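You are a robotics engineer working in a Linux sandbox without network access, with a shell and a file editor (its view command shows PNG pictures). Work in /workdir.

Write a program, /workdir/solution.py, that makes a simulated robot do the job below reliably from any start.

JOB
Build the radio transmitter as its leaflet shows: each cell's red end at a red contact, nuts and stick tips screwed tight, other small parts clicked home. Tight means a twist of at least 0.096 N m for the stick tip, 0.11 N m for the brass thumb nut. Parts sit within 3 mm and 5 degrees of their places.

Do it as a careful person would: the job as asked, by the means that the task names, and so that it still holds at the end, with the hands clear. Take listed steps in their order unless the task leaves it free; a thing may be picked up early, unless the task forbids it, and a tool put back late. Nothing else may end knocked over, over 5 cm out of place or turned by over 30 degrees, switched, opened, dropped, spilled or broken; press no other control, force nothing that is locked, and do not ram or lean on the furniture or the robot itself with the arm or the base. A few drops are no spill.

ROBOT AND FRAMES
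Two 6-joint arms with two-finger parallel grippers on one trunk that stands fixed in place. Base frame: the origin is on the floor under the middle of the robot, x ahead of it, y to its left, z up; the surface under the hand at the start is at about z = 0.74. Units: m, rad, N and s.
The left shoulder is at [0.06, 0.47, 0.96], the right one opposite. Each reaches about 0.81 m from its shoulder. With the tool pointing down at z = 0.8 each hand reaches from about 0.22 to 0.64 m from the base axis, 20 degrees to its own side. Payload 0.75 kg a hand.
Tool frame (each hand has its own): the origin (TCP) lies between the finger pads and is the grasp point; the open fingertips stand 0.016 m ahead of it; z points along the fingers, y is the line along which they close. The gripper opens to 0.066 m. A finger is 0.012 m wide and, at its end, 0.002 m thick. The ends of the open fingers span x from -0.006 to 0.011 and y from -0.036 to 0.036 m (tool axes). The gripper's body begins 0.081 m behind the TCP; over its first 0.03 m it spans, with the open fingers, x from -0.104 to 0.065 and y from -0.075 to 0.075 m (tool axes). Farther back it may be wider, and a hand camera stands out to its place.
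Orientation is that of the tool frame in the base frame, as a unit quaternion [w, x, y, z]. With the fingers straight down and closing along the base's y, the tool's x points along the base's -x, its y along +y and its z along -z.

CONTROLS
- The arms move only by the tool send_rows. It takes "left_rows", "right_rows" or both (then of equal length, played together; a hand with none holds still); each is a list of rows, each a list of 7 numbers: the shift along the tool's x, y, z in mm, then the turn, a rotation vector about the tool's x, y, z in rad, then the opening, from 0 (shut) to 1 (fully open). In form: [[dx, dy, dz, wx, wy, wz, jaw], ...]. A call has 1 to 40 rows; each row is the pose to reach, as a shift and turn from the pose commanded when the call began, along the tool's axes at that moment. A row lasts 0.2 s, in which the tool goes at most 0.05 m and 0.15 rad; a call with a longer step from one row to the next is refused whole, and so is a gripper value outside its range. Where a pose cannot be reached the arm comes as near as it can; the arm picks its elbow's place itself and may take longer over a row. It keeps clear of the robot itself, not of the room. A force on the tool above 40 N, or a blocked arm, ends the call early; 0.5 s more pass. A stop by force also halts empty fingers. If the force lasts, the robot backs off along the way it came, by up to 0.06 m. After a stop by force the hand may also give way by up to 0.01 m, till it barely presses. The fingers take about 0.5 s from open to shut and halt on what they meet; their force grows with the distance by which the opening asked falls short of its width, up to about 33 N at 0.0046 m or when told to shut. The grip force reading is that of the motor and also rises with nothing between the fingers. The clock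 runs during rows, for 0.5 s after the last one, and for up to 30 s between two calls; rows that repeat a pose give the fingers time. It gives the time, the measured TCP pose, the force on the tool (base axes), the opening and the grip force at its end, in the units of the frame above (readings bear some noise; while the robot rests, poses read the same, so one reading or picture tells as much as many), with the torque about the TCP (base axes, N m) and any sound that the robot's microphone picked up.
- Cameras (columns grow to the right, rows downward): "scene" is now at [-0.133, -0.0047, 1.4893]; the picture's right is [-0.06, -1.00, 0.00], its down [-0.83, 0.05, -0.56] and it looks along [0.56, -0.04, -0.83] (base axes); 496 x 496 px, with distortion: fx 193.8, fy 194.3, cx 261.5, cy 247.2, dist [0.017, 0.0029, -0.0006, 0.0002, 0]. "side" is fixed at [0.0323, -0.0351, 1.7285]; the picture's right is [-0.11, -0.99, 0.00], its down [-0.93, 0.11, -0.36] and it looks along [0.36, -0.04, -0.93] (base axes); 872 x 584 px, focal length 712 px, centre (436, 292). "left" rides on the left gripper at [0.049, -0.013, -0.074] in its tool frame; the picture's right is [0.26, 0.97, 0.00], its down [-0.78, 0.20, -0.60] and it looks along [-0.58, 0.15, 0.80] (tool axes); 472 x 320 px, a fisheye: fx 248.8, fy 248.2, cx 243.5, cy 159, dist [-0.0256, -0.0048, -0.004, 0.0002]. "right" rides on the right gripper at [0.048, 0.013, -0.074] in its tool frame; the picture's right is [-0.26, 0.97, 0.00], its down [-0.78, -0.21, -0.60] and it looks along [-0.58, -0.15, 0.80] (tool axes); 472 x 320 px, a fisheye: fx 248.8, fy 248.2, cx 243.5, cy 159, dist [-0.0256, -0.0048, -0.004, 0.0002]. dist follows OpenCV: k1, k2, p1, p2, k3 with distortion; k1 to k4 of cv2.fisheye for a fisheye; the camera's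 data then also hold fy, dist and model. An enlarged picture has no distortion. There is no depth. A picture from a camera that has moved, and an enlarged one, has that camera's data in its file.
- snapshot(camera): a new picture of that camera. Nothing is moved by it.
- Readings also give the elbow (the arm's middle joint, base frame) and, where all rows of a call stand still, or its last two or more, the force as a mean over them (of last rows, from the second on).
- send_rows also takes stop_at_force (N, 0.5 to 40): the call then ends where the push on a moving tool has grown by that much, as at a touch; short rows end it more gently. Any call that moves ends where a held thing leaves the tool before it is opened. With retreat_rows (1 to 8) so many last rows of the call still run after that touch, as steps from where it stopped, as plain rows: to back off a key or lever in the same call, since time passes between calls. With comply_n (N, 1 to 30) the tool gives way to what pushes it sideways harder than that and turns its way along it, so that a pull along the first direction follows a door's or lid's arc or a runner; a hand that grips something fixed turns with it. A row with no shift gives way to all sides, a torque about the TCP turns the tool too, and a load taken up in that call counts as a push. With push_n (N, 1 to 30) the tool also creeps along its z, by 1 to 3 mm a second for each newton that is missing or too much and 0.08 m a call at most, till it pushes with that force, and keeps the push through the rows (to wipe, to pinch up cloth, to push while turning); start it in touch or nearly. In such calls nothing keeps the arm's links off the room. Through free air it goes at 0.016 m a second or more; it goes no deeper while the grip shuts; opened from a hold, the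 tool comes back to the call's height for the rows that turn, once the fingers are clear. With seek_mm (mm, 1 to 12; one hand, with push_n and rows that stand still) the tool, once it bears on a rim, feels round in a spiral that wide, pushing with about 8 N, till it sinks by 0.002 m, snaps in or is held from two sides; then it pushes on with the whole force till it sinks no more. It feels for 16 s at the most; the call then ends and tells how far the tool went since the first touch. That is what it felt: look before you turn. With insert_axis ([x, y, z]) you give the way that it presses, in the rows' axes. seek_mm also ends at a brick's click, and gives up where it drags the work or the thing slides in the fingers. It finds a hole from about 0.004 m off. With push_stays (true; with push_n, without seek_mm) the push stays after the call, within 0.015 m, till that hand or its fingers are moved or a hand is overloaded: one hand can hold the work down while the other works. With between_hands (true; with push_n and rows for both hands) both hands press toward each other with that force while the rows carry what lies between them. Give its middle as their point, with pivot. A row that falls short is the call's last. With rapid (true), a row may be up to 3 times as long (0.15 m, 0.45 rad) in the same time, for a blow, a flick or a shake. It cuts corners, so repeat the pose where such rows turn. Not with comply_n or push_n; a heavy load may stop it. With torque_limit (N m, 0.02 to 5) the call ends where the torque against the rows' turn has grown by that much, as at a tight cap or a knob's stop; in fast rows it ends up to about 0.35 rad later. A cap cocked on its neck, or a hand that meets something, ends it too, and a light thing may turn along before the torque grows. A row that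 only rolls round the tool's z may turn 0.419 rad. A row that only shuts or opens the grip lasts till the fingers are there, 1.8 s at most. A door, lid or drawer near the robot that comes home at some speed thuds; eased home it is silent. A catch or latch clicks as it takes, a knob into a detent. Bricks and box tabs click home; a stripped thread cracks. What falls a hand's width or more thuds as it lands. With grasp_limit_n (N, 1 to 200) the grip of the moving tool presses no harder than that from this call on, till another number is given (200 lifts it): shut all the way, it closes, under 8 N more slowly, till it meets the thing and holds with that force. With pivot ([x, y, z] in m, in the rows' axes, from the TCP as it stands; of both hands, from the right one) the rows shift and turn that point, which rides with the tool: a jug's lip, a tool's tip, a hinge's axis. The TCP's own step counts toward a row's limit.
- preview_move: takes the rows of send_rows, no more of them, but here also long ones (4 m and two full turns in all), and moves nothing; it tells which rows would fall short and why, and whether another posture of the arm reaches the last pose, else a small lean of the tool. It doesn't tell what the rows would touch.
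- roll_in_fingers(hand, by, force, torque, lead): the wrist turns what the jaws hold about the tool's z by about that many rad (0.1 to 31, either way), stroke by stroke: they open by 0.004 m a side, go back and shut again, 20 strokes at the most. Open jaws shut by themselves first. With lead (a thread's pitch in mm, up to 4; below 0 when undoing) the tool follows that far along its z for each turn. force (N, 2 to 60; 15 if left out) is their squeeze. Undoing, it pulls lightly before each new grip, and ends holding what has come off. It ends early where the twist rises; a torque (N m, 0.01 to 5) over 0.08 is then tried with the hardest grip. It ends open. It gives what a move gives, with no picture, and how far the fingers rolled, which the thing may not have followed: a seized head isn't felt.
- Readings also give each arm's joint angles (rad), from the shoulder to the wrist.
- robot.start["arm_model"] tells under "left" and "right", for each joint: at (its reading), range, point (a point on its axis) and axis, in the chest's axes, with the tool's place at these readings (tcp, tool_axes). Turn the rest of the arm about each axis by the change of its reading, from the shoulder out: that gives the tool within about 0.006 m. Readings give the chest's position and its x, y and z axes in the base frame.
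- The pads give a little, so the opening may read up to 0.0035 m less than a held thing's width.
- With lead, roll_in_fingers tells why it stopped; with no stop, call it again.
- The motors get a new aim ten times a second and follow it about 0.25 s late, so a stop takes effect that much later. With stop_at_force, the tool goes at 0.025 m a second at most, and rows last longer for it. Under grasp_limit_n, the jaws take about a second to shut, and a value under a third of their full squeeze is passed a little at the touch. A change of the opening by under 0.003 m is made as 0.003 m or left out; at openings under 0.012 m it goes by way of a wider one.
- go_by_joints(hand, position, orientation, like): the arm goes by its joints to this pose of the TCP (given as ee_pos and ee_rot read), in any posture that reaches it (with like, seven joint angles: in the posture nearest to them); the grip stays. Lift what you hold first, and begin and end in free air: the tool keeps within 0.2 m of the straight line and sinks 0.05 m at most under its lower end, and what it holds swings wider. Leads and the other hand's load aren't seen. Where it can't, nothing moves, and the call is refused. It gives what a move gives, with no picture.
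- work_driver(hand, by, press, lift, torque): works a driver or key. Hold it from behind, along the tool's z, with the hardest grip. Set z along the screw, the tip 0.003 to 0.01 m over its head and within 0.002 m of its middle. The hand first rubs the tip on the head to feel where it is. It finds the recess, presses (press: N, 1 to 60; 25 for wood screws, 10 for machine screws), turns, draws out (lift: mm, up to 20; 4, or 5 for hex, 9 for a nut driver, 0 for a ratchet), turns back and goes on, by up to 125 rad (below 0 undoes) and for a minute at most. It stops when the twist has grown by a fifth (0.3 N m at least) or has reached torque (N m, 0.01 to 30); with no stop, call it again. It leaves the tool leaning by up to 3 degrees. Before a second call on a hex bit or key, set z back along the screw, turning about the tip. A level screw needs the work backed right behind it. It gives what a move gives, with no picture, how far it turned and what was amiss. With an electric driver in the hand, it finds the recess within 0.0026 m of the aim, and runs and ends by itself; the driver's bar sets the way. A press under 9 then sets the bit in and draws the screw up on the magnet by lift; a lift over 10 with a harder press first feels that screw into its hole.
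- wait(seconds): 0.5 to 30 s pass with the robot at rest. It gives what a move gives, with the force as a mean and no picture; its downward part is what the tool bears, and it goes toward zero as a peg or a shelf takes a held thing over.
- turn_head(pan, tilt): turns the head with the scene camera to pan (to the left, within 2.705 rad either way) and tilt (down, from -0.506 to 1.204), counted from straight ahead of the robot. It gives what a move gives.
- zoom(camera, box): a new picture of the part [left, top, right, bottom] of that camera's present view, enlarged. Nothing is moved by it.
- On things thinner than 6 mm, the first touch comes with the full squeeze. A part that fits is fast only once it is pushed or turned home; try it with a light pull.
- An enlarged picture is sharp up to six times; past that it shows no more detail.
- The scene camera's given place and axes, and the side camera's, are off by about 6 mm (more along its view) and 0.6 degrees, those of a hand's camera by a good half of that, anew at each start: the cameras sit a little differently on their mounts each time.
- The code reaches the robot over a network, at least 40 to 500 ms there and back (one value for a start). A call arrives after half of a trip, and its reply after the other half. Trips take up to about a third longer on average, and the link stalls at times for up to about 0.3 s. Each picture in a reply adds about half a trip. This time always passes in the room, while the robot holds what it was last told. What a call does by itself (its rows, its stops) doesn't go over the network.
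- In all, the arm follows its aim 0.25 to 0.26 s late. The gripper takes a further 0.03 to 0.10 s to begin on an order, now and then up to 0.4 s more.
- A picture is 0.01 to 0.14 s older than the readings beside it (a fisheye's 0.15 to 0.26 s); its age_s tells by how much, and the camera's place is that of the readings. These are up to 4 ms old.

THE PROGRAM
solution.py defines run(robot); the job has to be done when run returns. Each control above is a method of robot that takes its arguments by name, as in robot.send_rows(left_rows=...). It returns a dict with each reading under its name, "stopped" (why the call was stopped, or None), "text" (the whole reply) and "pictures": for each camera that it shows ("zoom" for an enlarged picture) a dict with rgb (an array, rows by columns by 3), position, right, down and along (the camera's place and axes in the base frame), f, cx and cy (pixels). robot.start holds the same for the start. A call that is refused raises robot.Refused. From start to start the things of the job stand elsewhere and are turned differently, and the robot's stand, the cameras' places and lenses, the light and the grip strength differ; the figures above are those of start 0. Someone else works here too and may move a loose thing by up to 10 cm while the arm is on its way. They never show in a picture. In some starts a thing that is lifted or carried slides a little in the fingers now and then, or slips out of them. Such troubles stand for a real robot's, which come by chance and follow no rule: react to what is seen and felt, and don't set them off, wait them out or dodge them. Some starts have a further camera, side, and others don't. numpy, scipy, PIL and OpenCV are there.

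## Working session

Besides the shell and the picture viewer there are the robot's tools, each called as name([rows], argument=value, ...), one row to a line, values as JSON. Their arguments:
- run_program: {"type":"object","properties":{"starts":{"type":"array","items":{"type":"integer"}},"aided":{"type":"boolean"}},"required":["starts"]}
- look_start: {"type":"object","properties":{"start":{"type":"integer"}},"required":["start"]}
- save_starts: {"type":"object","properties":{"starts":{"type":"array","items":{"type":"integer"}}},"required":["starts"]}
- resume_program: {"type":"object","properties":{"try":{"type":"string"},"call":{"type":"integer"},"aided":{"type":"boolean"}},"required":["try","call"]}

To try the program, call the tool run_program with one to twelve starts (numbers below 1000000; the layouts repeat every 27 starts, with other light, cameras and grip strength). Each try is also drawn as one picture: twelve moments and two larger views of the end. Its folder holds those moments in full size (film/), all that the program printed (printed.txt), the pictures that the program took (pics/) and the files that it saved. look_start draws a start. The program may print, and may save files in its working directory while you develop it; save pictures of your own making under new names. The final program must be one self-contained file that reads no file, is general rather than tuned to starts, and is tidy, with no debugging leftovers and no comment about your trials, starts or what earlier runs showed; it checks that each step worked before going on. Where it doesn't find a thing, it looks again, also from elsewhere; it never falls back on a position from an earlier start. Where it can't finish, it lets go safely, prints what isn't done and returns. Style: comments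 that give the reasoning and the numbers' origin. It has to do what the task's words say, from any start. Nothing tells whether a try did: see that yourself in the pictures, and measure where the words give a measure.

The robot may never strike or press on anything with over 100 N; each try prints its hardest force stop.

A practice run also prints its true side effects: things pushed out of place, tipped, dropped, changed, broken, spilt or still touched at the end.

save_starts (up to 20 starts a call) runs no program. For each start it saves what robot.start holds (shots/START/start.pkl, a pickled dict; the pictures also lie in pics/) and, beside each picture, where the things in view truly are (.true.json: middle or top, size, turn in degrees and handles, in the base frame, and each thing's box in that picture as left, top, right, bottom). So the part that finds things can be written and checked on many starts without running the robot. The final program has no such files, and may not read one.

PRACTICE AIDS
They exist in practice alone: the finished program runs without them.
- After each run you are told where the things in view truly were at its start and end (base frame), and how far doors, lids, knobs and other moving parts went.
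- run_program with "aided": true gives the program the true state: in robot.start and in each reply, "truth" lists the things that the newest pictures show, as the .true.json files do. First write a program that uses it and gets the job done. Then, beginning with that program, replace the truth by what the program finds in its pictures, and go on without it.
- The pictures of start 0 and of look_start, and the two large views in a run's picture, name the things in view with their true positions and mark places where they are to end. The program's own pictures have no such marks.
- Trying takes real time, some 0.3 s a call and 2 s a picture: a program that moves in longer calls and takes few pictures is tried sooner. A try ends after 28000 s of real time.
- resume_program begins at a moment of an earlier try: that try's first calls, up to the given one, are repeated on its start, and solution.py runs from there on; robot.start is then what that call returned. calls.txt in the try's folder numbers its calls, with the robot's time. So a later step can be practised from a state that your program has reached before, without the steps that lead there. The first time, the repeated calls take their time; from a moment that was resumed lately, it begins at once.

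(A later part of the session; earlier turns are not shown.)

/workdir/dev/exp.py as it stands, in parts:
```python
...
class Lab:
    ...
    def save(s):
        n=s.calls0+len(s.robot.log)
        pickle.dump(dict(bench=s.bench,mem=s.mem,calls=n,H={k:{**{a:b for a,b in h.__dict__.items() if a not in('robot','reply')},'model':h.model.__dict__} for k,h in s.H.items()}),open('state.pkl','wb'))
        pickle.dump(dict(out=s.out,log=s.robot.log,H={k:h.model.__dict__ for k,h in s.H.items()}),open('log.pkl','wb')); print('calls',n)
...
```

```bash
cd /workdir; cat src/40_hand.py src/30_kinematics.py
```

```text
# ----------------------------------------------------------------------------------------------
# One arm with its gripper and camera. All poses here are true poses in the bench frame.
# ----------------------------------------------------------------------------------------------

# The hand cameras' nominal places in the tool frame, from the robot's description.
MOUNTS = {side: pose([48.64, s * 12.88, -74.1],
                     np.c_[[-s * 0.2561, 0.9666, 0], [-0.7756, -s * 0.2056, -0.5967], [-0.5769, -s * 0.1527, 0.8024]])
          for side, s in (('left', -1), ('right', 1))}
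JAW_OPEN = 66.0
PAD = np.array([3.5, 0, 9])                         # middle of the fingers' ends, in the tool frame
STIFFNESS = np.array([65, 270, 230, 45, 130, 9.0])    # N m / rad, measured with the hand held fast


class Trouble(Exception):
    """Something did not go as it should; the step is begun again with a fresh look."""


def orthonormal(R):
    u, _, v = np.linalg.svd(R)
    return u @ v


def camera_pose(picture):
    return pose(1000 * np.array(picture['position']),
                orthonormal(np.c_[picture['right'], picture['down'], picture['along']]))


def view_of(picture, T):
    # The pictures count pixels from the corner of the first one, numpy from its middle.
    return View(picture['rgb'], picture['f'], picture['cx'] - 0.5, picture['cy'] - 0.5, T)


def weight_torques(q):
    """Rough torque (N m) of the arm's own weight on each joint; only its trend with posture matters."""
    T, points, axes = linkage(q)
    masses = ((1.2, points[2] / 2, 1), (1.0, (points[2] + points[4]) / 2, 2), (0.5, points[4], 3),
              (0.9, T[:3, 3] - 110 * T[:3, 2], 5))
    moments = np.array([sum(m * (c - points[j]) for m, c, last in masses if last >= j) for j in range(6)])
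    return -9.81e-3 * (moments[:, 1] * axes[:, 0] - moments[:, 0] * axes[:, 1])


def sag_and_friction(q):
    """How far weight pulls each joint past its aim, and how far friction can hold it back (rad).

    The shares are fitted to free moves; the shoulder's friction grows with its load.
    """
    give = weight_torques(q) / STIFFNESS
    return (give * [0, 0.48, 0.27, 0.4, 0.7, 0],
            np.array([0.0028, 0.001 + 0.3 * abs(give[1]), 0.007, 0.0025, 0.0035, 0.0025]))


def lag(q, way):
    """Where the joints rest, counted from their aim, after moving in these directions."""
    sag, friction = sag_and_friction(q)
    return sag - way * friction


class Calibration:
    """Where an arm and its camera truly are for given joint readings, learnt from its own pictures.

    The unknowns x: an offset for each joint (0-5), how far shoulder, elbow and wrist bend under the
    arm's weight (6-8), a nudge of the shoulder (9-14) and one of the camera on its mount (15-20).
    """

    def __init__(self, side, shoulder):
        self.shoulder, self.nominal_mount = shoulder, MOUNTS[side]
        self.doubt = np.r_[np.array([2, 1.5, 1.5, 3, 3, 3]) * DEG, np.array([0.1, 0.2, 0.3]) * DEG,
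                           [12, 12, 4], np.array([0.1, 0.1, 0.7]) * DEG, [4, 4, 4], np.full(3, 0.4 * DEG)]
        self.x, self.cov = np.zeros(21), np.diag(self.doubt ** 2)
        self.sightings = []

    @property
    def base(self):
        return nudged(self.shoulder, self.x[9:15])

    @property
    def mount(self):
        return nudged(self.nominal_mount, self.x[15:21])

    def bends(self, q):
        """The joints' true angles minus their readings, per unit of x[:9]."""
        return np.c_[np.eye(6), np.diag(weight_torques(q))[:, [1, 2, 4]]]

    def tool(self, q):
        return self.base @ forward(q + self.bends(q) @ self.x[:9])

    def joints(self, T):
        """The readings at which the tool is truly at T."""
        q = inverse(inv(self.base) @ T)
        return q - self.bends(q) @ self.x[:9]

    def camera(self, q, bends):
        """The camera's pose and its nudge per unit of each unknown."""
        base = self.base
        T, points, axes = linkage(q + bends @ self.x[:9])
        T, points, axes = base @ T, apply(base, points), axes @ base[:3, :3].T
        eye = T @ self.mount
        rate = np.zeros((6, 21))
        rate[:, :9] = np.vstack([np.cross(axes, eye[:3, 3] - points).T, axes.T]) @ bends
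        rate[:, 9:15] = np.eye(6)
        rate[:3, 12:15] = -skew(eye[:3, 3] - base[:3, 3])
        rate[:, 15:] = np.kron(np.eye(2), T[:3, :3])
        return eye, rate

    def camera_doubt(self, q):
        rate = self.camera(q, self.bends(q))[1]
        return rate @ self.cov @ rate.T + spread(0.6, 0.15)

    def learn(self, q, eye, cov):
        """Take in a measured camera pose."""
        # The readings themselves scatter by about 0.35 mm and 0.06 degrees.
        self.sightings.append((q, self.bends(q), eye, np.linalg.inv(cov + spread(0.35, 0.06))))
        for _ in range(4):
            information = np.diag(self.doubt ** -2.0)
            pull = -information @ self.x
            for joints, bends, seen, weight in self.sightings:
                expected, rate = self.camera(joints, bends)
                miss = gap(expected, seen)
                weight = weight / (1 + miss @ weight @ miss / 30)
                information += rate.T @ weight @ rate
                pull += rate.T @ weight @ miss
            self.cov = np.linalg.inv(information)
            self.x = self.x + self.cov @ pull


class Hand:
    def __init__(self, robot, side):
        self.robot, self.side = robot, side
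        self.lens = robot.start['pictures'][side]
        self.model = Calibration(side, pose(SHOULDERS[side]))
        self.clicked = False                # whether a click was heard since this was last cleared
        self.read(robot.start)
        self.aim = self.q.copy()            # the joint angles last commanded, as far as known
        self.astray = True                  # whether the aim is only guessed, as after a stop
        self.opening = self.width
        self.way = np.zeros(6)              # each joint's last direction, 0 where it is not known

    # ---- readings ----

    def read(self, reply):
        side = self.side
        coarse = np.delete(reply[side + '_joint angles'], 2) * JOINT_SIGNS[side]
        w, x, y, z = reply[side + '_ee_rot']
        told = pose(1000 * np.array(reply[side + '_ee_pos']) - SHOULDERS[side],
                    Rotation.from_quat([x, y, z, w]).as_matrix())
        # Joint and tool readings are rounded differently; together they are finer than either.
        weight = np.r_[np.full(3, 1 / 0.2), np.full(3, 1 / 0.0008)]
        self.q = coarse + np.linalg.lstsq(np.vstack([jacobian(coarse) * weight[:, None], np.eye(6) / 0.0006]),
                                          np.r_[gap(forward(coarse), told) * weight, np.zeros(6)], rcond=None)[0]
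        self.width = 1000 * reply[side + '_gripper_width']
        self.force = np.array(reply.get(side + '_mean force', reply[side + '_contact_force']))
        self.torque = np.array(reply[side + '_ft_torque'])
        self.clicked = self.clicked or any(sound in reply['text'] for sound in ('snap', 'click'))
        self.reply = reply
        trace.heard(reply)

    def call(self, name, **arguments):
        try:
            reply = getattr(self.robot, name)(**arguments)
        except self.robot.Refused as refusal:
            raise Trouble(f'the {self.side} arm refused: {refusal}') from None
        self.read(reply)
        return reply

    @property
    def T(self):
        return self.model.tool(self.q)

    # ---- moving ----

    def play(self, aims, openings=None, **options):
        """Send one row for each of these joint aims."""
        openings = [self.opening] * len(aims) if openings is None else openings
        reply = None
        while aims:
            rows, origin = [], inv(forward(self.aim))
            for q, opening in zip(aims[:40], openings):
                M = origin @ forward(q)
                turn = rotvec(M[:3, :3])
                if rows and np.linalg.norm(turn) > 2.0:
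                    break
                rows.append([float(v) for v in (*M[:3, 3], *turn, np.clip(opening / JAW_OPEN, 0, 1))])
            reply = self.call('send_rows', **{self.side + '_rows': rows}, **options)
            self.aim, self.opening = aims[len(rows) - 1], openings[len(rows) - 1]
            aims, openings = aims[len(rows):], openings[len(rows):]
            if reply['stopped'] or 'out of reach' in reply['text']:
                self.aim, self.astray = self.q - lag(self.q, 0), True
                raise Trouble(f'the {self.side} arm was stopped: {reply["stopped"] or "out of reach"}')
        return reply

    def line(self, T, pace=1.0):
        """Joint angles along the straight line from here to T, 40 mm and 0.12 rad apart at full pace."""
        start = self.T
        g = gap(start, T)
        n = int(max(np.linalg.norm(g[:3]) / 40, np.linalg.norm(g[3:]) / 0.12) / pace) + 1
        return [self.model.joints(nudged(start, g * k / n)) for k in range(1, n + 1)]

    def follow(self, path, load=None, hold=1, **options):
        """Lead the joints along a path, aiming past each point by what sag and friction will take.

        load is a force (N, bench axes) that the fingertips are to exert on top of that.
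        """
        aims, before, last, way = [], self.q, self.q, self.way
        for q in path:
            way, last = np.clip((q - last) / 0.002, -1, 1), q
            aims.append(q - lag(q, way) + (0 if load is None else self.strain(q, load)))
        rows = []
        for aim in aims:
            rows += self.steps_to(aim, rows[-1] if rows else None)
        reply = self.play(rows + rows[-1:] * hold, **options)
        self.way = np.sign(way) * (np.abs(self.q - before) > 0.01)
        return reply

    def move(self, T, pace=1.0, **options):
        return self.follow(self.line(T, pace), **options)

    def inch(self, T, point, sink=0.0, **options):
        """One fine step that brings a point of the tool over where it lies at pose T, and sink mm lower.

        Turret and wrist take the sideways error. The shoulder's friction is worth a centimetre, so it
        is never asked to turn back, and the elbow hardly moves the tool outwards when the arm is long.
        """
        here = self.T
        miss = np.r_[0.8 * (apply(T, point) - apply(here, point))[:2], -sink, 0, 0, 0]
        rate = jacobian(self.q)
        rate[:3] -= skew(here[:3, :3] @ point) @ rate[3:]
        weight = np.r_[4, 4, 2, np.full(3, 1 / 0.03)]
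        rate, ease = rate * weight[:, None], np.array([0.05, 0.05 if sink else 0.001, 0.004, 0.004, 0.02, 0.004])
        step = np.linalg.solve(rate.T @ rate + np.diag(ease ** -2), rate.T @ (miss * weight))
        aim = self.aim + step
        # The turret stays put till its aim is about 0.003 rad ahead, on either side.
        if abs(step[0]) < 0.0006:
            aim[0] = self.aim[0]
        elif np.sign(step[0]) * (self.aim[0] - self.q[0]) < 0.002:
            aim[0] = self.q[0] + step[0] + 0.002 * np.sign(step[0])
        return self.play(self.steps_to(aim, pace=0.25) + [aim], **options)

    def settle(self, T, point, height, tolerance):
        """Come down till a point of the tool is height mm over its place at T, and within tolerance sideways."""
        self.move(shifted(T, (height + 7) * EZ), 0.3)
        for step in range(16):
            miss = apply(self.T, point) - apply(T, point) - height * EZ
            # Every step lets the arm creep down a little, so there is no use in going on for long.
            if miss[2] < 1 and (np.hypot(*miss[:2]) < tolerance or step > 8 or miss[2] < -1) or self.bears:
                break
            self.inch(T, point, min(miss[2] - 0.5, 2.5) if miss[2] >= 1 else 0)
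        trace('settled', step, miss, self.force[2])
        return miss

    @property
    def bears(self):
        """Whether the tool rests on something; friction alone shows as up to 2.5 N on the way down."""
        return self.force[2] > 4

    def strain(self, q, force):
        """How far the aim must lie beyond the joints for the pads to exert a force."""
        arm = forward(q)[:3, :3] @ PAD
        return jacobian(q).T @ np.r_[force, np.cross(arm, force)] / 1000 / STIFFNESS

    def relax(self):
        """Aim at where the joints are, so that the hand neither presses nor springs when it lets go."""
        aim = self.q - lag(self.q, 0)
        self.way = np.zeros(6)
        return self.play(self.steps_to(aim, pace=0.3) + [aim])

    def steps_to(self, aim, start=None, pace=1.0):
        """Joint aims along the straight line to aim, each within a row's limits (50 mm, 0.15 rad)."""
        start = self.aim if start is None else start
        n = 1
        while True:
            aims = [start + (aim - start) * k / n for k in range(n + 1)]
            poses = [forward(q) for q in aims]
            gaps = np.array([gap(a, b) for a, b in zip(poses, poses[1:])])
            need = max(np.linalg.norm(gaps[:, :3], axis=1).max() / 40, np.linalg.norm(gaps[:, 3:], axis=1).max() / 0.13,
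                       np.abs(aim - start).max() / n / 0.15) / pace
            if need <= 1:
                return aims[1:]
            n = max(n + 1, int(n * need))

    def jump(self, q):
        """Go to a posture by the joints; this also makes the commanded pose known again."""
        goal = forward(q)
        x, y, z, w = Rotation.from_matrix(goal[:3, :3]).as_quat()
        self.call('go_by_joints', hand=self.side, position=[float(v) for v in (goal[:3, 3] + SHOULDERS[self.side]) / 1000],
                  orientation=[float(v) for v in (w, x, y, z)],
                  like=[float(v) for v in np.insert(q * JOINT_SIGNS[self.side], 2, 0)])
        self.aim, self.way, self.astray = q, np.zeros(6), False

    def rest(self, rows=1):
        return self.play([self.aim] * rows)

    def set_jaws(self, opening, rows=2, **options):
        return self.play([self.aim] * rows, [opening] * rows, **options)

    # ---- looking ----

    def look(self, point, span):
        """An enlarged picture about span mm wide around a point; the camera is placed as the model has it."""
        lens = self.lens
        ray = apply(inv(self.T @ self.model.mount), point)
        off_axis = np.arctan2(np.hypot(*ray[:2]), ray[2])
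        radius = off_axis * (1 + sum(k * off_axis ** (2 * i + 2) for i, k in enumerate(lens['dist'])))
        middle = np.array([lens['cx'], lens['cy']]) + lens['f'] * radius * unit(ray[:2])
        size = np.array(lens['rgb'].shape[1::-1])
        half = np.clip(lens['f'] * np.arctan(span / 2 / np.linalg.norm(ray)), size[0] / 12, size[1] / 2)
        middle = np.clip(middle, half, size - half)
        picture = self.robot.zoom(camera=self.side,
                                  box=[float(v) for v in (*(middle - half), *(middle + half))])['pictures']['zoom']
        # The joints creep a little after a move, which the picture's own reading tells.
        told = shifted(camera_pose(picture), -SHOULDERS[self.side]) @ inv(MOUNTS[self.side])
        weight = np.r_[np.full(3, 1 / 0.3), np.full(3, 1 / 0.0008)]
        self.q = self.q + np.linalg.lstsq(np.vstack([jacobian(self.q) * weight[:, None], np.eye(6) / 0.001]),
                                          np.r_[gap(forward(self.q), told) * weight, np.zeros(6)], rcond=None)[0]
        # More than about 5 px to the mm shows only the knurls and bevels that the shapes leave out.
        return view_of(picture, self.T @ self.model.mount).shrunk(min(5 * np.linalg.norm(ray) / picture['f'], 1))


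def place_camera(view, mesh, cov, backdrop=None, seek=True):
    """Correct the view's camera pose (with covariance cov) by fixed things; gives the fit and the new covariance."""
    # Moving the camera one way is moving the things the other way, about the bench's origin.
    carry = np.eye(6)
    carry[:3, 3:] = skew(view.T[:3, 3])
    fit = align([view], mesh, np.eye(4), carry @ cov @ carry.T, [backdrop], seek=seek)
    back = np.linalg.inv(carry)
    return Fit(inv(fit.T) @ view.T, back @ fit.cov @ back.T, fit.match, fit.count)
# ----------------------------------------------------------------------------------------------
# The arm's geometry (robot.start["arm_model"], turned back to all joints at zero), in the frame
# of its shoulder: a turret, two pitch joints, then roll, pitch and roll about one wrist point.
# ----------------------------------------------------------------------------------------------

SHOULDERS = {'left': np.array([60.0, 470, 960]), 'right': np.array([60.0, -470, 960])}
JOINT_SIGNS = {'left': np.array([-1, 1, 1, -1, 1, -1]), 'right': np.ones(6)}
UPPER_ARM, FOREARM, HAND = np.array([59.6, 0, 300]), 300.0, 199.8
UPPER_LENGTH, UPPER_LEAN = np.linalg.norm(UPPER_ARM), np.arctan2(UPPER_ARM[0], UPPER_ARM[2])
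TRUNK_EDGE = np.array([120, -112])      # x and z of the trunk's upper front edge


def linkage(q):
    """The tool's pose, and a point on each joint's axis and its direction."""
    turret = about_z(q[0])
    upper = turret @ about_y(q[1])
    fore = upper @ about_y(q[2])
    rolled = fore @ about_z(q[3])
    tool = rolled @ about_y(q[4]) @ about_z(q[5])
    elbow = upper @ UPPER_ARM
    wrist = elbow + FOREARM * fore[:, 2]
    points = np.array([np.zeros(3), np.zeros(3), elbow, wrist, wrist, wrist])
    axes = np.array([EZ, turret[:, 1], turret[:, 1], fore[:, 2], rolled[:, 1], tool[:, 2]])
    return pose(wrist + HAND * tool[:, 2], tool), points, axes


def forward(q):
    """The tool's pose for one set of joint angles or many."""
    turret, shoulder, elbow, roll, pitch, spin = np.moveaxis(q, -1, 0)
    fore = about_z(turret) @ about_y(shoulder + elbow)
    tool = fore @ about_z(roll) @ about_y(pitch) @ about_z(spin)
    return pose(about_z(turret) @ about_y(shoulder) @ UPPER_ARM + FOREARM * fore[..., 2] + HAND * tool[..., 2], tool)


def clear_of_trunk(q):
    """Whether the robot lets its hand be there: balls on the hand against the trunk's edge.

    The edge and the balls' sizes are fitted to what preview_move refuses, and hold 8 mm to spare.
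    """
    balls = np.array([[0, 36, 0, 16], [0, -36, 0, 16], [0, 55, -50, 16], [0, -55, -50, 16], [0, 60, -96, 25], [0, -60, -96, 25],
                      [49, 0, -74, 11], [49, 0, -110, 13], [-80, 0, -100, 9], [-50, 0, -140, 53], [0, 0, -200, 45]])
    T = forward(q)
    beyond = (T[..., [0, 2], :3] @ balls[:, :3].T + T[..., [0, 2], 3:] - TRUNK_EDGE[:, None]).clip(0)
    return (np.linalg.norm(beyond, axis=-2) > balls[:, 3]).all(-1)


def jacobian(q):
    """The nudge of the tool per radian of each joint (columns)."""
    T, points, axes = linkage(q)
    return np.vstack([np.cross(axes, T[:3, 3] - points).T, axes.T])


def wrist_of(T):
    return T[..., :3, 3] - HAND * T[..., :3, 2]


def inverse(T):
    """Joint angles (elbow up, wrist bent down) for one tool pose or many; the arm is straight if it is too far."""
    x, y, z = np.moveaxis(wrist_of(T), -1, 0)
    bend = np.arccos(np.clip((x * x + y * y + z * z - UPPER_LENGTH ** 2 - FOREARM ** 2)
                             / (2 * UPPER_LENGTH * FOREARM), -1, 1))
    turret = np.arctan2(y, x)
    shoulder = (np.arctan2(np.hypot(x, y), z) - UPPER_LEAN
                - np.arctan2(FOREARM * np.sin(bend), UPPER_LENGTH + FOREARM * np.cos(bend)))
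    elbow = bend + UPPER_LEAN
    R = about_y(-shoulder - elbow) @ about_z(-turret) @ T[..., :3, :3]
    return np.stack([turret, shoulder, elbow, np.arctan2(R[..., 1, 2], R[..., 0, 2]),
                     np.arccos(np.clip(R[..., 2, 2], -1, 1)), np.arctan2(R[..., 2, 1], -R[..., 2, 0])], -1)
```

```bash
cd /workdir; cat src/60_bench.py src/10_geometry.py
```

```text
# ----------------------------------------------------------------------------------------------
# The bench: what is known to be where, how it is looked at, and how the arms get about over it.
# ----------------------------------------------------------------------------------------------

BOARD_TOP = 748.0       # the table's height, as given, and the board's thickness
# Over the table's ends, in front of the shoulders, the arms hide nothing from the head camera.
PARKED = {side: inverse(pose((275, -s * 30, 50), np.diag([-1.0, 1, -1]))) for side, s in (('left', 1), ('right', -1))}
SIGHT = unit([0, -0.3, 1])      # a hand camera looks at things in its picture's upper half, clear of the fingers


@dataclass(eq=False)
class Part:
    kind: Kind
    T: np.ndarray
    fast: bool = False      # whether it has clicked, or been screwed tight

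    @property
    def middle(self):
        return apply(self.T, self.kind.middle)


class Bench:
    def __init__(self, robot):
        self.robot, self.rng = robot, np.random.default_rng(0)
        self.hands = [Hand(robot, side) for side in SHOULDERS]
        self.case, self.fitted, self.loose = IDENTITY, [], []       # fitted parts have poses in the case's frame
        self.head = IDENTITY                                        # from the head camera's told pose to its true one
        self.refuted = []                                           # parts that a closer look did not bear out

    # ---- what is known ----

    def assembly(self):
        return Mesh(CASE.pieces + [piece.moved(part.T) for part in self.fitted for piece in part.kind.pieces])

    def place_case(self, T):
        """Note the case's pose as a camera has it; it does stand flat on the board."""
        self.case = pose(T[:3, 3] * (1, 1, 0), about_z(np.arctan2(T[1, 0], T[0, 0])))

    def things(self, *without):
        return ([(BOARD, IDENTITY), (CASE, self.case)] + [(part.kind.mesh, self.case @ part.T) for part in self.fitted]
                + [(part.kind.mesh, part.T) for part in self.loose if part not in without])

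    def of_kind(self, kind):
        return [part for part in self.loose if part.kind is kind]

    def missing(self, kind):
        return len(kind.seats) - sum(part.kind is kind for part in self.fitted)

    def terrain(self, *without, extra=()):
        return terrain_of(self.things(*without) + [(SURROUNDINGS, IDENTITY), *extra])

    def ground(self):
        """What a loose part can rest on."""
        return terrain_of(self.things()[:2 + len(self.fitted)])

    # ---- getting about ----

    def travel(self, hand, goal, load=None):
        """Straight up as far as is needed, across by the joints, and straight down. load: a held part's corners."""
        terrain = self.terrain()
        points = np.vstack([points[::2] for points, _ in hand_shape(round(hand.width))] + ([] if load is None else [load]))
        for level in (0, 70, 100, 130, 170, 210, 260):
            ends = [self.raised(hand, T, level) for T in (hand.T, goal)]
            first, last = (hand.model.joints(T) for T in ends)
            path = np.linspace(first, last, int(np.abs(last - first).max() / 0.04) + 2)
            # The arm trails its aim and cuts corners by about a centimetre.
            crowded = terrain.crowding(np.array([hand.model.tool(q) for q in path]), [(points, [(16, 14, 1)])]).any()
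            if not crowded and clear_of_trunk(path).all():
                break
        if ends[0][2, 3] > hand.T[2, 3] + 1:
            hand.move(ends[0], 0.6)
        if hand.astray:
            hand.jump(hand.aim)
        hand.follow([last])
        if ends[1][2, 3] > goal[2, 3] + 1:
            hand.move(goal, 0.6)
        trace('travel', hand.side, level, gap(goal, hand.T)[:3])

    @staticmethod
    def raised(hand, T, level):
        """T lifted to a level, and drawn towards the shoulder if it would be out of reach there."""
        if level <= T[2, 3]:
            return T
        T = shifted(T, (level - T[2, 3]) * EZ)
        wrist = wrist_of(T) - hand.model.base[:3, 3]
        return shifted(T, -unit(wrist * (1, 1, 0)) * 1.1 * max(np.linalg.norm(wrist) - MAX_REACH - 1, 0))

    def park(self, but=None):
        for hand in self.hands:
            if hand is not but and np.abs(hand.aim - PARKED[hand.side]).max() > 0.001:
                self.travel(hand, hand.model.tool(PARKED[hand.side]))
                hand.jump(PARKED[hand.side])
                hand.set_jaws(JAW_OPEN)

    def go_to_view(self, hand, terrain, point, size, before=(), nearest=170, least_slant=28, margin=22):
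        """Bring the camera to where it sees a thing of this radius well, from another side than the views before."""
        n, rng = 2500, self.rng
        slant = rng.uniform(0, 50 * DEG, n)
        towards = about_z(rng.uniform(0, 2 * np.pi, n)) @ about_y(slant)
        eyes = point + rng.uniform(nearest, nearest + 70, n)[:, None] * towards[..., 2]
        tools = pose(eyes, towards @ about_z(rng.uniform(0, 2 * np.pi, n)) @ swing(SIGHT, -EZ)) @ inv(hand.model.mount)
        # From straight above the hand would shade the thing, and its top would glare.
        price = awkwardness(hand, tools) + 2 * ramp(slant, least_slant * DEG, (least_slant - 25) * DEG)
        price += np.linalg.norm(eyes - point, axis=1) / 200 + np.where(np.isinf(awkwardness(hand, pose(-20 * EX) @ tools)), 3, 0)
        for view in before:
            price += 1.5 * ramp(towards[..., 2] @ unit(view.T[:3, 3] - point), np.cos(60 * DEG), 1)
            price += 0.2 * (tools[:, :3, :3] @ hand.model.mount[:3, 0]) @ view.T[:3, 0] / len(before)
        some = np.flatnonzero(np.isfinite(price))
        for offset in size * np.array([EX, -EX, EY, -EY]) / 2:
            line = point + offset + np.arange(size, nearest, 3)[:, None] * towards[some, None, :, 2]
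            behind_trunk = (apply(inv(hand.model.base), line)[..., [0, 2]] < TRUNK_EDGE + 10).all(-1)
            price[some] += 0.8 * ((terrain.under(line) > line[..., 2]) | behind_trunk).any(1)
        points = np.vstack([points[::4] for points, _ in hand_shape(round(JAW_OPEN))])
        price[some] += terrain.crowding(tools[some], [(points, [(margin, margin, np.inf)])])
        if not np.isfinite(price.min()):
            raise Trouble(f'the {hand.side} camera cannot get a view')
        self.park(but=hand)
        self.travel(hand, tools[price.argmin()])
        hand.rest(2)

    def shot(self, hand, point, span, without=None):
        view = hand.look(point, span)
        return Shot(view, Drawing(view, self.things(without) + [(fingers(hand.width), hand.T)]))

    # ---- the head camera ----

    def zoom_on(self, lens, xs, ys):
        """An enlarged picture of a patch of the bench; lens is any picture taken from the head's present place."""
        pixels = view_of(lens, self.head @ camera_pose(lens)).project(list(itertools.product(xs, ys, (0, 60))))
        size = np.array(lens['rgb'].shape[1::-1])
        half = np.clip(np.ptp(pixels, axis=0).max() / 2, size[0] / 12, size.min() / 2)
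        middle = np.clip((pixels.min(0) + pixels.max(0)) / 2, half, size - half)
        picture = self.robot.zoom(camera='scene', box=[float(v) for v in (*(middle - half), *(middle + half))])['pictures']['zoom']
        return view_of(picture, self.head @ camera_pose(picture))

    def panorama(self):
        tiles = [self.zoom_on(self.lens, (-260, 180), (y - 135, y + 135)) for y in (-230, 0, 230)]
        return mosaic(tiles, np.array([-60.0, 0, 0]), (1100, 560))

    def find_board(self):
        """Sets the bench frame from the dark case on the grey board, and places the head camera by their edges."""
        for hand in self.hands:
            hand.jump(PARKED[hand.side])
        mesh, self.case, self.loose = Mesh(BOARD.pieces + CASE.pieces), IDENTITY, []
        for pan, tilt in ((0, 0.95), (0, 0.8), (0.3, 0.95), (-0.3, 0.95)):
            self.robot.turn_head(pan=pan, tilt=tilt)
            self.lens = self.robot.snapshot(camera='scene')['pictures']['scene']
            self.head = pose((0, 0, -BOARD_TOP))
            view = self.zoom_on(self.lens, (100, 850), (-550, 550))
            self.head = inv(match_from_above(view, mesh)) @ self.head
            view = self.panorama()
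            told = inv(self.head) @ view.T
            for doubt in (spread([12, 12, 8], 1.5), spread(2, 0.3)):
                fit = align([view], mesh, IDENTITY, doubt)
                view.T = inv(fit.T) @ view.T
            trace('board', fit.match, fit.count)
            if fit.match > 0.45:
                self.head = view.T @ inv(told)
                # The board is level and at a known height, whatever the head's told pose makes of it.
                origin = apply(inv(self.head), np.zeros(3))
                origin += (origin - told[:3, 3]) * (BOARD_TOP - origin[2]) / (origin[2] - told[2, 3])
                return pose(origin, about_z(-np.arctan2(self.head[1, 0], self.head[0, 0])))
        raise Trouble('the board and the case are not to be seen')

    # ---- calibration ----

    def calibrate(self, hand):
        """Measure the arm on the case from many sides; till then it may be 2 cm from where it reads."""
        mesh, views, middle = Mesh(BOARD.pieces + CASE.pieces), [], np.array([0, 0, 15.0])
        for attempt in range(20):
            known = len(hand.model.sightings)
            # Every third view takes in the holders too, which steadies the arm's figures far from the case.
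            aside = np.array([-100, 110 if hand.side == 'left' else -110, 0]) * (known % 3 == 2)
            self.go_to_view(hand, self.terrain(), middle + aside, 60, views, 195, 15, 50 if known < 2 else 30)
            view = hand.look(middle + 0.6 * aside, 330 if aside.any() else 240)
            doubt = hand.model.camera_doubt(hand.q)
            for shape, cov, seek in ((CASE, doubt, True), (mesh, spread(3, 1), False)):
                others = [(part.kind.mesh, part.T) for part in self.loose] + [(BOARD, IDENTITY)] * seek
                backdrop = Drawing(view, others + [(fingers(hand.width), view.T @ inv(hand.model.mount))])
                fit = place_camera(view, shape, cov, backdrop, seek)
                view.T = fit.T
            trace('calib', hand.side, fit.match, fit.count, gap(hand.T @ hand.model.mount, fit.T)[:3])
            if fit.match > 0.55:
                hand.model.learn(hand.q, fit.T, fit.cov)
                views.append(view)
            if len(views) == 10:
                return
        raise Trouble(f'the {hand.side} camera does not make out the case')

    # ---- finding loose parts ----

    def overview(self):
        """With the arms aside, find the case and all loose parts anew in the head camera."""
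        self.park()
        view, mesh = self.panorama(), self.assembly()
        backdrop = Drawing(view, [(BOARD, IDENTITY)])
        fit = align([view], mesh, self.case, spread([3, 3, 0.3], [0.1, 0.1, 2]), [backdrop])
        if fit.match < 0.45:
            found = align([view], mesh, match_from_above(view, mesh, 40), spread([8, 8, 0.3], [0.1, 0.1, 4]), [backdrop])
            fit = max(fit, found, key=lambda f: f.match)
        trace('overview case', fit.match, gap(self.case, fit.T))
        if np.abs(apply(fit.T, CASE.points) - apply(self.case, CASE.points)).max() > 3 and fit.match > 0.45:
            self.place_case(fit.T)
        self.take_stock(view)
        trace.keep('overview', view=view, things=self.things())

    def take_stock(self, view, kinds=(COVER, CELL, RADIO, DISPLAY, STICK, AERIAL, KNOB, NUT, TIP), extra=()):
        """Bring the list of loose parts up to date from one view; large parts first, as they hide small ones."""
        ground, before = self.ground(), self.loose
        self.loose = [part for part in before if part.kind not in kinds]
        shot = Shot(view, Drawing(view, self.things() + list(extra)))
        for kind in kinds:
            wanted = self.missing(kind)
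            # A part that is merely hidden scores nothing either way, and stays on the list.
            found = [(merit_of(kind, [shot], ground, part.T) + 0.75, part) for part in before if part.kind is kind]
            if sum(score > 1.15 for score, _ in found) < wanted:
                trials = [(spot, None) for spot in colour_spots(view, shot.maps, shot.backdrop, ground, kind)[:wanted + 3]]
                for spot, guess in trials + [(apply(AERIAL_HOLDER, kind.middle), AERIAL_HOLDER)] * (kind is AERIAL):
                    poses = colour_poses(kind, [shot.evidence(kind, spot)], ground, spot, guess)
                    if merit_of(kind, [shot], ground, poses[0]) > 0.05:
                        score, T = max((sharpened(kind, [shot], ground, T) for T in poses), key=lambda f: f[0])
                        # From the head, an aerial in its holder has the outline of one that lies behind it.
                        found.append((score + 0.4 * (guess is not None and score > 0.6), Part(kind, T)))
            trace('stock', kind.name, [(round(float(m), 2), p.middle.round().tolist()) for m, p in found])
            found = [(score - 0.3 * sum(p.kind is kind and np.linalg.norm(p.middle - part.middle) < 10 for p in self.refuted), part)
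                     for score, part in found]
            kept = []
            for score, part in sorted(found, key=lambda f: -f[0]):
                if score > 0.6 and len(kept) < wanted and all(np.linalg.norm(part.middle - p.middle) > kind.radius for p in kept):
                    kept.append(part)
            self.loose += kept
            shot.backdrop = Drawing(view, [(kind.mesh, part.T) for part in kept], shot.backdrop)

    def search(self, kind):
        """Look over the board with the hand cameras, first where the case hides things from the head."""
        for x, y in ((100, 70), (100, 210), (-30, 210), (-170, 210), (-150, 70), (0, 50), (-30, 320)):
            for hand, point in zip(self.hands, np.array([(x, y, 5.0), (x, -y, 5.0)])):
                with contextlib.suppress(Trouble):
                    self.go_to_view(hand, self.terrain(), point, 40, nearest=210, least_slant=10)
                    view = hand.look(point, 280)
                    self.take_stock(view, [kind], [(fingers(hand.width), hand.T)])
                    trace.keep('search', view=view, things=self.things())
                if self.of_kind(kind):
                    return
        self.refuted = []
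        raise Trouble(f'no {kind.name} is to be seen')

    def measure(self, part, hand):
        """Sets the part's exact pose from two to four sides with a hand camera."""
        kind, ground, terrain, shots = part.kind, self.ground(), self.terrain(part), []
        for count in range(1, 5):
            self.go_to_view(hand, terrain, part.middle, min(kind.radius, 30), [s.view for s in shots], 165 + 0.4 * kind.radius)
            shots.append(self.shot(hand, part.middle, 2 * kind.radius + 55, part))
            if count > 1:
                T, score, lead = pose_from(kind, shots, ground, part.T)
                trace.keep('measure', kind=kind.name, shots=shots, T=part.T, found=T, things=self.things(part), side=hand.side)
                trace('measure', kind.name, count, score, lead, apply(T, kind.middle), T[:3, 2])
                if score > 0.6:
                    part.T = T
                if score > (1.1, 0.9, 0.7)[count - 2] and lead >= (0.25, 0.12, 0)[count - 2]:
                    return
                if score < 0.35:
                    break
        self.loose.remove(part)
        self.refuted.append(part)
        raise Trouble(f'the {kind.name} is not where it seemed to be')


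@functools.cache
def fingers_at(opening):
    return Mesh(finger_pieces(opening))


def fingers(opening):
    return fingers_at(round(opening * 2) / 2)


def match_from_above(view, mesh, turn=12):
    """The rough pose of a large thing lying on the level z = 0, by its light and dark, within turn degrees."""
    def from_above(image, middle, half, yaw=0.0):
        steps = [np.arange(-h, h + 1, 4.0) for h in half]
        points = np.stack([*np.meshgrid(*steps, indexing='ij'), np.zeros((len(steps[0]), len(steps[1])))], -1)
        return tone(sample(image, view.project(apply(pose(middle, about_z(yaw)), points))))

    middle, half = view.on_level(view.centre, 0), 4 * np.ceil(np.abs(mesh.points[:, :2]).max(0) / 4 + 4)
    template = from_above(cv2.GaussianBlur(Drawing(view, [(mesh, pose(middle))]).rgb, (0, 0), 1.5), middle, half)
    found = []
    for yaw in np.arange(-turn, turn + 1, 2) * DEG:
        scores = cv2.matchTemplate(from_above(cv2.GaussianBlur(view.smooth, (0, 0), 1.5), middle, half + 200, yaw),
                                   template, cv2.TM_CCOEFF_NORMED)
        offset = 4.0 * np.array(np.unravel_index(scores.argmax(), scores.shape)) - 200
        found.append((scores.max(), pose(middle, about_z(yaw)) @ pose((*offset, 0))))
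    trace('from above', max(f[0] for f in found))
    return max(found, key=lambda f: f[0])[1]
# ----------------------------------------------------------------------------------------------
# Rigid motions. Poses are 4 x 4 matrices, lengths are in mm and angles in rad throughout.
# ----------------------------------------------------------------------------------------------

DEG = np.pi / 180
EX, EY, EZ = np.eye(3)
IDENTITY = np.eye(4)


def unit(v):
    return np.asarray(v, float) / max(np.linalg.norm(v), 1e-12)


def rot(v):
    """Rotation matrix of a rotation vector."""
    return cv2.Rodrigues(np.asarray(v, float))[0]


def about_y(a):
    """The rotation matrix for an angle, or one for each of many."""
    c, s, R = np.cos(a), np.sin(a), np.zeros(np.shape(a) + (3, 3))
    R[..., 0, 0], R[..., 0, 2], R[..., 2, 0], R[..., 2, 2], R[..., 1, 1] = c, s, -s, c, 1
    return R


def about_z(a):
    c, s, R = np.cos(a), np.sin(a), np.zeros(np.shape(a) + (3, 3))
    R[..., 0, 0], R[..., 0, 1], R[..., 1, 0], R[..., 1, 1], R[..., 2, 2] = c, -s, s, c, 1
    return R


def rotvec(R):
    return Rotation.from_matrix(R).as_rotvec()


def angle_between(a, b):
    return float(np.arccos(np.clip(unit(a) @ unit(b), -1, 1)))


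def swing(a, b):
    """The smallest rotation that takes direction a to direction b."""
    axis = np.cross(a, b)
    if np.linalg.norm(axis) < 1e-9:
        axis = np.cross(a, EX if abs(unit(a)[0]) < 0.9 else EY)
    return rot(unit(axis) * angle_between(a, b))


def pose(p=(0, 0, 0), R=np.eye(3)):
    """A pose from a place and a rotation; many of either give many poses."""
    T = np.zeros(np.broadcast_shapes(np.shape(p)[:-1], R.shape[:-2]) + (4, 4))
    T[..., :3, :3], T[..., :3, 3], T[..., 3, 3] = R, p, 1
    return T


def inv(T):
    return pose(-T[:3, :3].T @ T[:3, 3], T[:3, :3].T)


def apply(T, points):
    return np.asarray(points, float) @ T[:3, :3].T + T[:3, 3]


def shifted(T, d):
    return pose(T[:3, 3] + d, T[:3, :3])


def about(pivot, R):
    """The motion that turns everything by R about a point."""
    return pose(pivot - R @ pivot, R)


def nudged(T, d):
    """T shifted by d[:3] and turned about its own origin by d[3:], both in the outer axes."""
    return pose(T[:3, 3] + d[:3], rot(d[3:]) @ T[:3, :3])


def gap(T, U):
    """The nudge that takes T to U."""
    return np.r_[U[:3, 3] - T[:3, 3], rotvec(U[:3, :3] @ T[:3, :3].T)]


def ramp(x, low, high):
    return np.clip((x - low) / (high - low), 0, 1)


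def skew(v):
    return np.array([[0, -v[2], v[1]], [v[2], 0, -v[0]], [-v[1], v[0], 0]])


def spread(mm, degrees, frame=None, T=None):
    """Covariance of a nudge with these standard deviations (one or three each).

    With a frame, they hold along its axes and about its origin, and the nudge is that of the pose T.
    """
    C = np.diag(np.r_[np.ones(3) * mm, np.ones(3) * degrees * DEG] ** 2)
    if frame is None:
        return C
    carry = np.eye(6)
    carry[:3, 3:] = skew(frame[:3, 3] - T[:3, 3])
    A = carry @ np.kron(np.eye(2), frame[:3, :3])
    return A @ C @ A.T


# ----------------------------------------------------------------------------------------------
# Shapes: a mesh is a list of convex pieces, which can be drawn and have edges to look for.
# ----------------------------------------------------------------------------------------------

# The kit's colours, as the cameras show them on a level face.
PAINTS = dict(table=(190, 195, 195), board=(112, 128, 148), wood=(140, 105, 60), mat=(55, 115, 95),
              black=(52, 54, 62), hole=(25, 26, 30), metal=(170, 175, 185), white=(235, 238, 240),
              green=(45, 125, 75), teal=(50, 145, 145), lime=(180, 215, 160), blue=(70, 118, 205),
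              purple=(125, 85, 200), red=(190, 40, 40), orange=(250, 165, 95), gold=(205, 180, 70),
              brass=(150, 120, 45), bore=(70, 60, 30), chrome=(250, 250, 255))
PAINT = {name: number for number, name in enumerate(PAINTS)}


class Piece:
    """The convex solid between a lower and an upper ring of points (counter-clockwise from above).

    On a round piece the edges between the side faces count only where they form the outline.
    """

    def __init__(self, low, high, colour, top=None, bottom=None, is_round=False):
        self.low, self.high, self.is_round = np.array(low, float), np.array(high, float), is_round
        self.colours = colour, top or colour, bottom or colour

    def moved(self, T):
        return Piece(apply(T, self.low), apply(T, self.high), *self.colours, self.is_round)


def ring(points, z):
    return np.c_[points, np.full(len(points), z)]


def oblong(x, y, dx, dy, z):
    return ring(np.array([[-1, -1], [1, -1], [1, 1], [-1, 1]]) * [dx / 2, dy / 2] + [x, y], z)


def block(x, y, dx, dy, z0, z1, colour, top=None):
    return Piece(oblong(x, y, dx, dy, z0), oblong(x, y, dx, dy, z1), colour, top)


def rod(r, z0, z1, colour, at=(0, 0), r1=None, sides=24, top=None, bottom=None, phase=0.0):
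    a = phase + np.arange(sides) * 2 * np.pi / sides
    circle = np.c_[np.cos(a), np.sin(a)]
    return Piece(ring(circle * r + at, z0), ring(circle * (r if r1 is None else r1) + at, z1),
                 colour, top, bottom, sides > 8)


def fence(x, y, dx, dy, wall, z0, z1, colour):
    """Four walls round an opening of dx by dy."""
    return ([block(x + s * (dx + wall) / 2, y, wall, dy + 2 * wall, z0, z1, colour) for s in (-1, 1)]
            + [block(x, y + s * (dy + wall) / 2, dx, wall, z0, z1, colour) for s in (-1, 1)])


class Mesh:
    def __init__(self, pieces):
        self.pieces = pieces
        self.faces, colours, ends, sides, smooth = [], [], [], [], []
        for piece in pieces:
            low, high, n, k = piece.low, piece.high, len(piece.low), len(self.faces)
            self.faces += [high, low[::-1]]
            colours += [piece.colours[1], piece.colours[2]] + [piece.colours[0]] * n
            for i in range(n):
                j = (i + 1) % n
                self.faces.append(np.array([low[i], low[j], high[j], high[i]]))
                ends += [(high[i], high[j]), (low[i], low[j]), (low[j], high[j])]
                sides += [(k + 2 + i, k), (k + 2 + i, k + 1), (k + 2 + i, k + 2 + j)]
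                smooth += [False, False, piece.is_round]
        self.paints, self.ends = np.array([PAINT[c] for c in colours]), np.array(ends)
        self.colours = np.array([PAINTS[c] for c in colours], np.float32)
        self.sides, self.smooth = np.array(sides), np.array(smooth)
        self.normals = np.array([unit(np.cross(f[len(f) // 2] - f[0], f[3 * len(f) // 4] - f[len(f) // 4]))
                                 for f in self.faces])
        self.levels = np.array([n @ f.mean(0) for n, f in zip(self.normals, self.faces)])
        self.points = np.vstack(self.faces)
        self.first = np.cumsum([0] + [len(f) for f in self.faces])

    def contains(self, points):
        outside = points @ self.normals.T > self.levels
        starts = np.cumsum([0] + [len(piece.low) + 2 for piece in self.pieces[:-1]])
        return ~np.logical_or.reduceat(outside, starts, axis=1).all(1)
```

```bash
cd /workdir; grep -n "options)\|\*\*options\|reply" src/[4-8]*.py | grep -v "^src/40_hand.py:\(12[0-9]\|13[0-9]\|14[0-9]\)" | cut -c1-170; grep -n "stop_at\|grasp_limit\|comply" src/*.py; python3 -c "
from PIL import Image
im=Image.open('runs/044_start133/film.png'); print(im.size); w,h=im.size; im.crop((0,int(h*0.58),w,h)).save('/tmp/m.png')"
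```

```text
src/40_hand.py:150:        self.width = 1000 * reply[side + '_gripper_width']
src/40_hand.py:151:        self.force = np.array(reply.get(side + '_mean force', reply[side + '_contact_force']))
src/40_hand.py:152:        self.torque = np.array(reply[side + '_ft_torque'])
src/40_hand.py:153:        self.clicked = self.clicked or any(sound in reply['text'] for sound in ('snap', 'click'))
src/40_hand.py:154:        self.reply = reply
src/40_hand.py:155:        trace.heard(reply)
src/40_hand.py:159:            reply = getattr(self.robot, name)(**arguments)
src/40_hand.py:162:        self.read(reply)
src/40_hand.py:163:        return reply
src/40_hand.py:171:    def play(self, aims, openings=None, **options):
src/40_hand.py:174:        reply = None
src/40_hand.py:183:            reply = self.call('send_rows', **{self.side + '_rows': rows}, **options)
src/40_hand.py:186:            if reply['stopped'] or 'out of reach' in reply['text']:
src/40_hand.py:188:                raise Trouble(f'the {self.side} arm was stopped: {reply["stopped"] or "out of reach"}')
src/40_hand.py:189:        return reply
src/40_hand.py:198:    def follow(self, path, load=None, hold=1, **options):
src/40_hand.py:210:        reply = self.play(rows + rows[-1:] * hold, **options)
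src/40_hand.py:212:        return reply
src/40_hand.py:214:    def move(self, T, pace=1.0, **options):
src/40_hand.py:215:        return self.follow(self.line(T, pace), **options)
src/40_hand.py:217:    def inch(self, T, point, sink=0.0, **options):
src/40_hand.py:236:        return self.play(self.steps_to(aim, pace=0.25) + [aim], **options)
src/40_hand.py:292:    def set_jaws(self, opening, rows=2, **options):
src/40_hand.py:293:        return self.play([self.aim] * rows, [opening] * rows, **options)
src/70_skills.py:86:        trace('gripped', hand.width, width, hand.reply[hand.side + '_finger_force'])
(1280, 1000)
```

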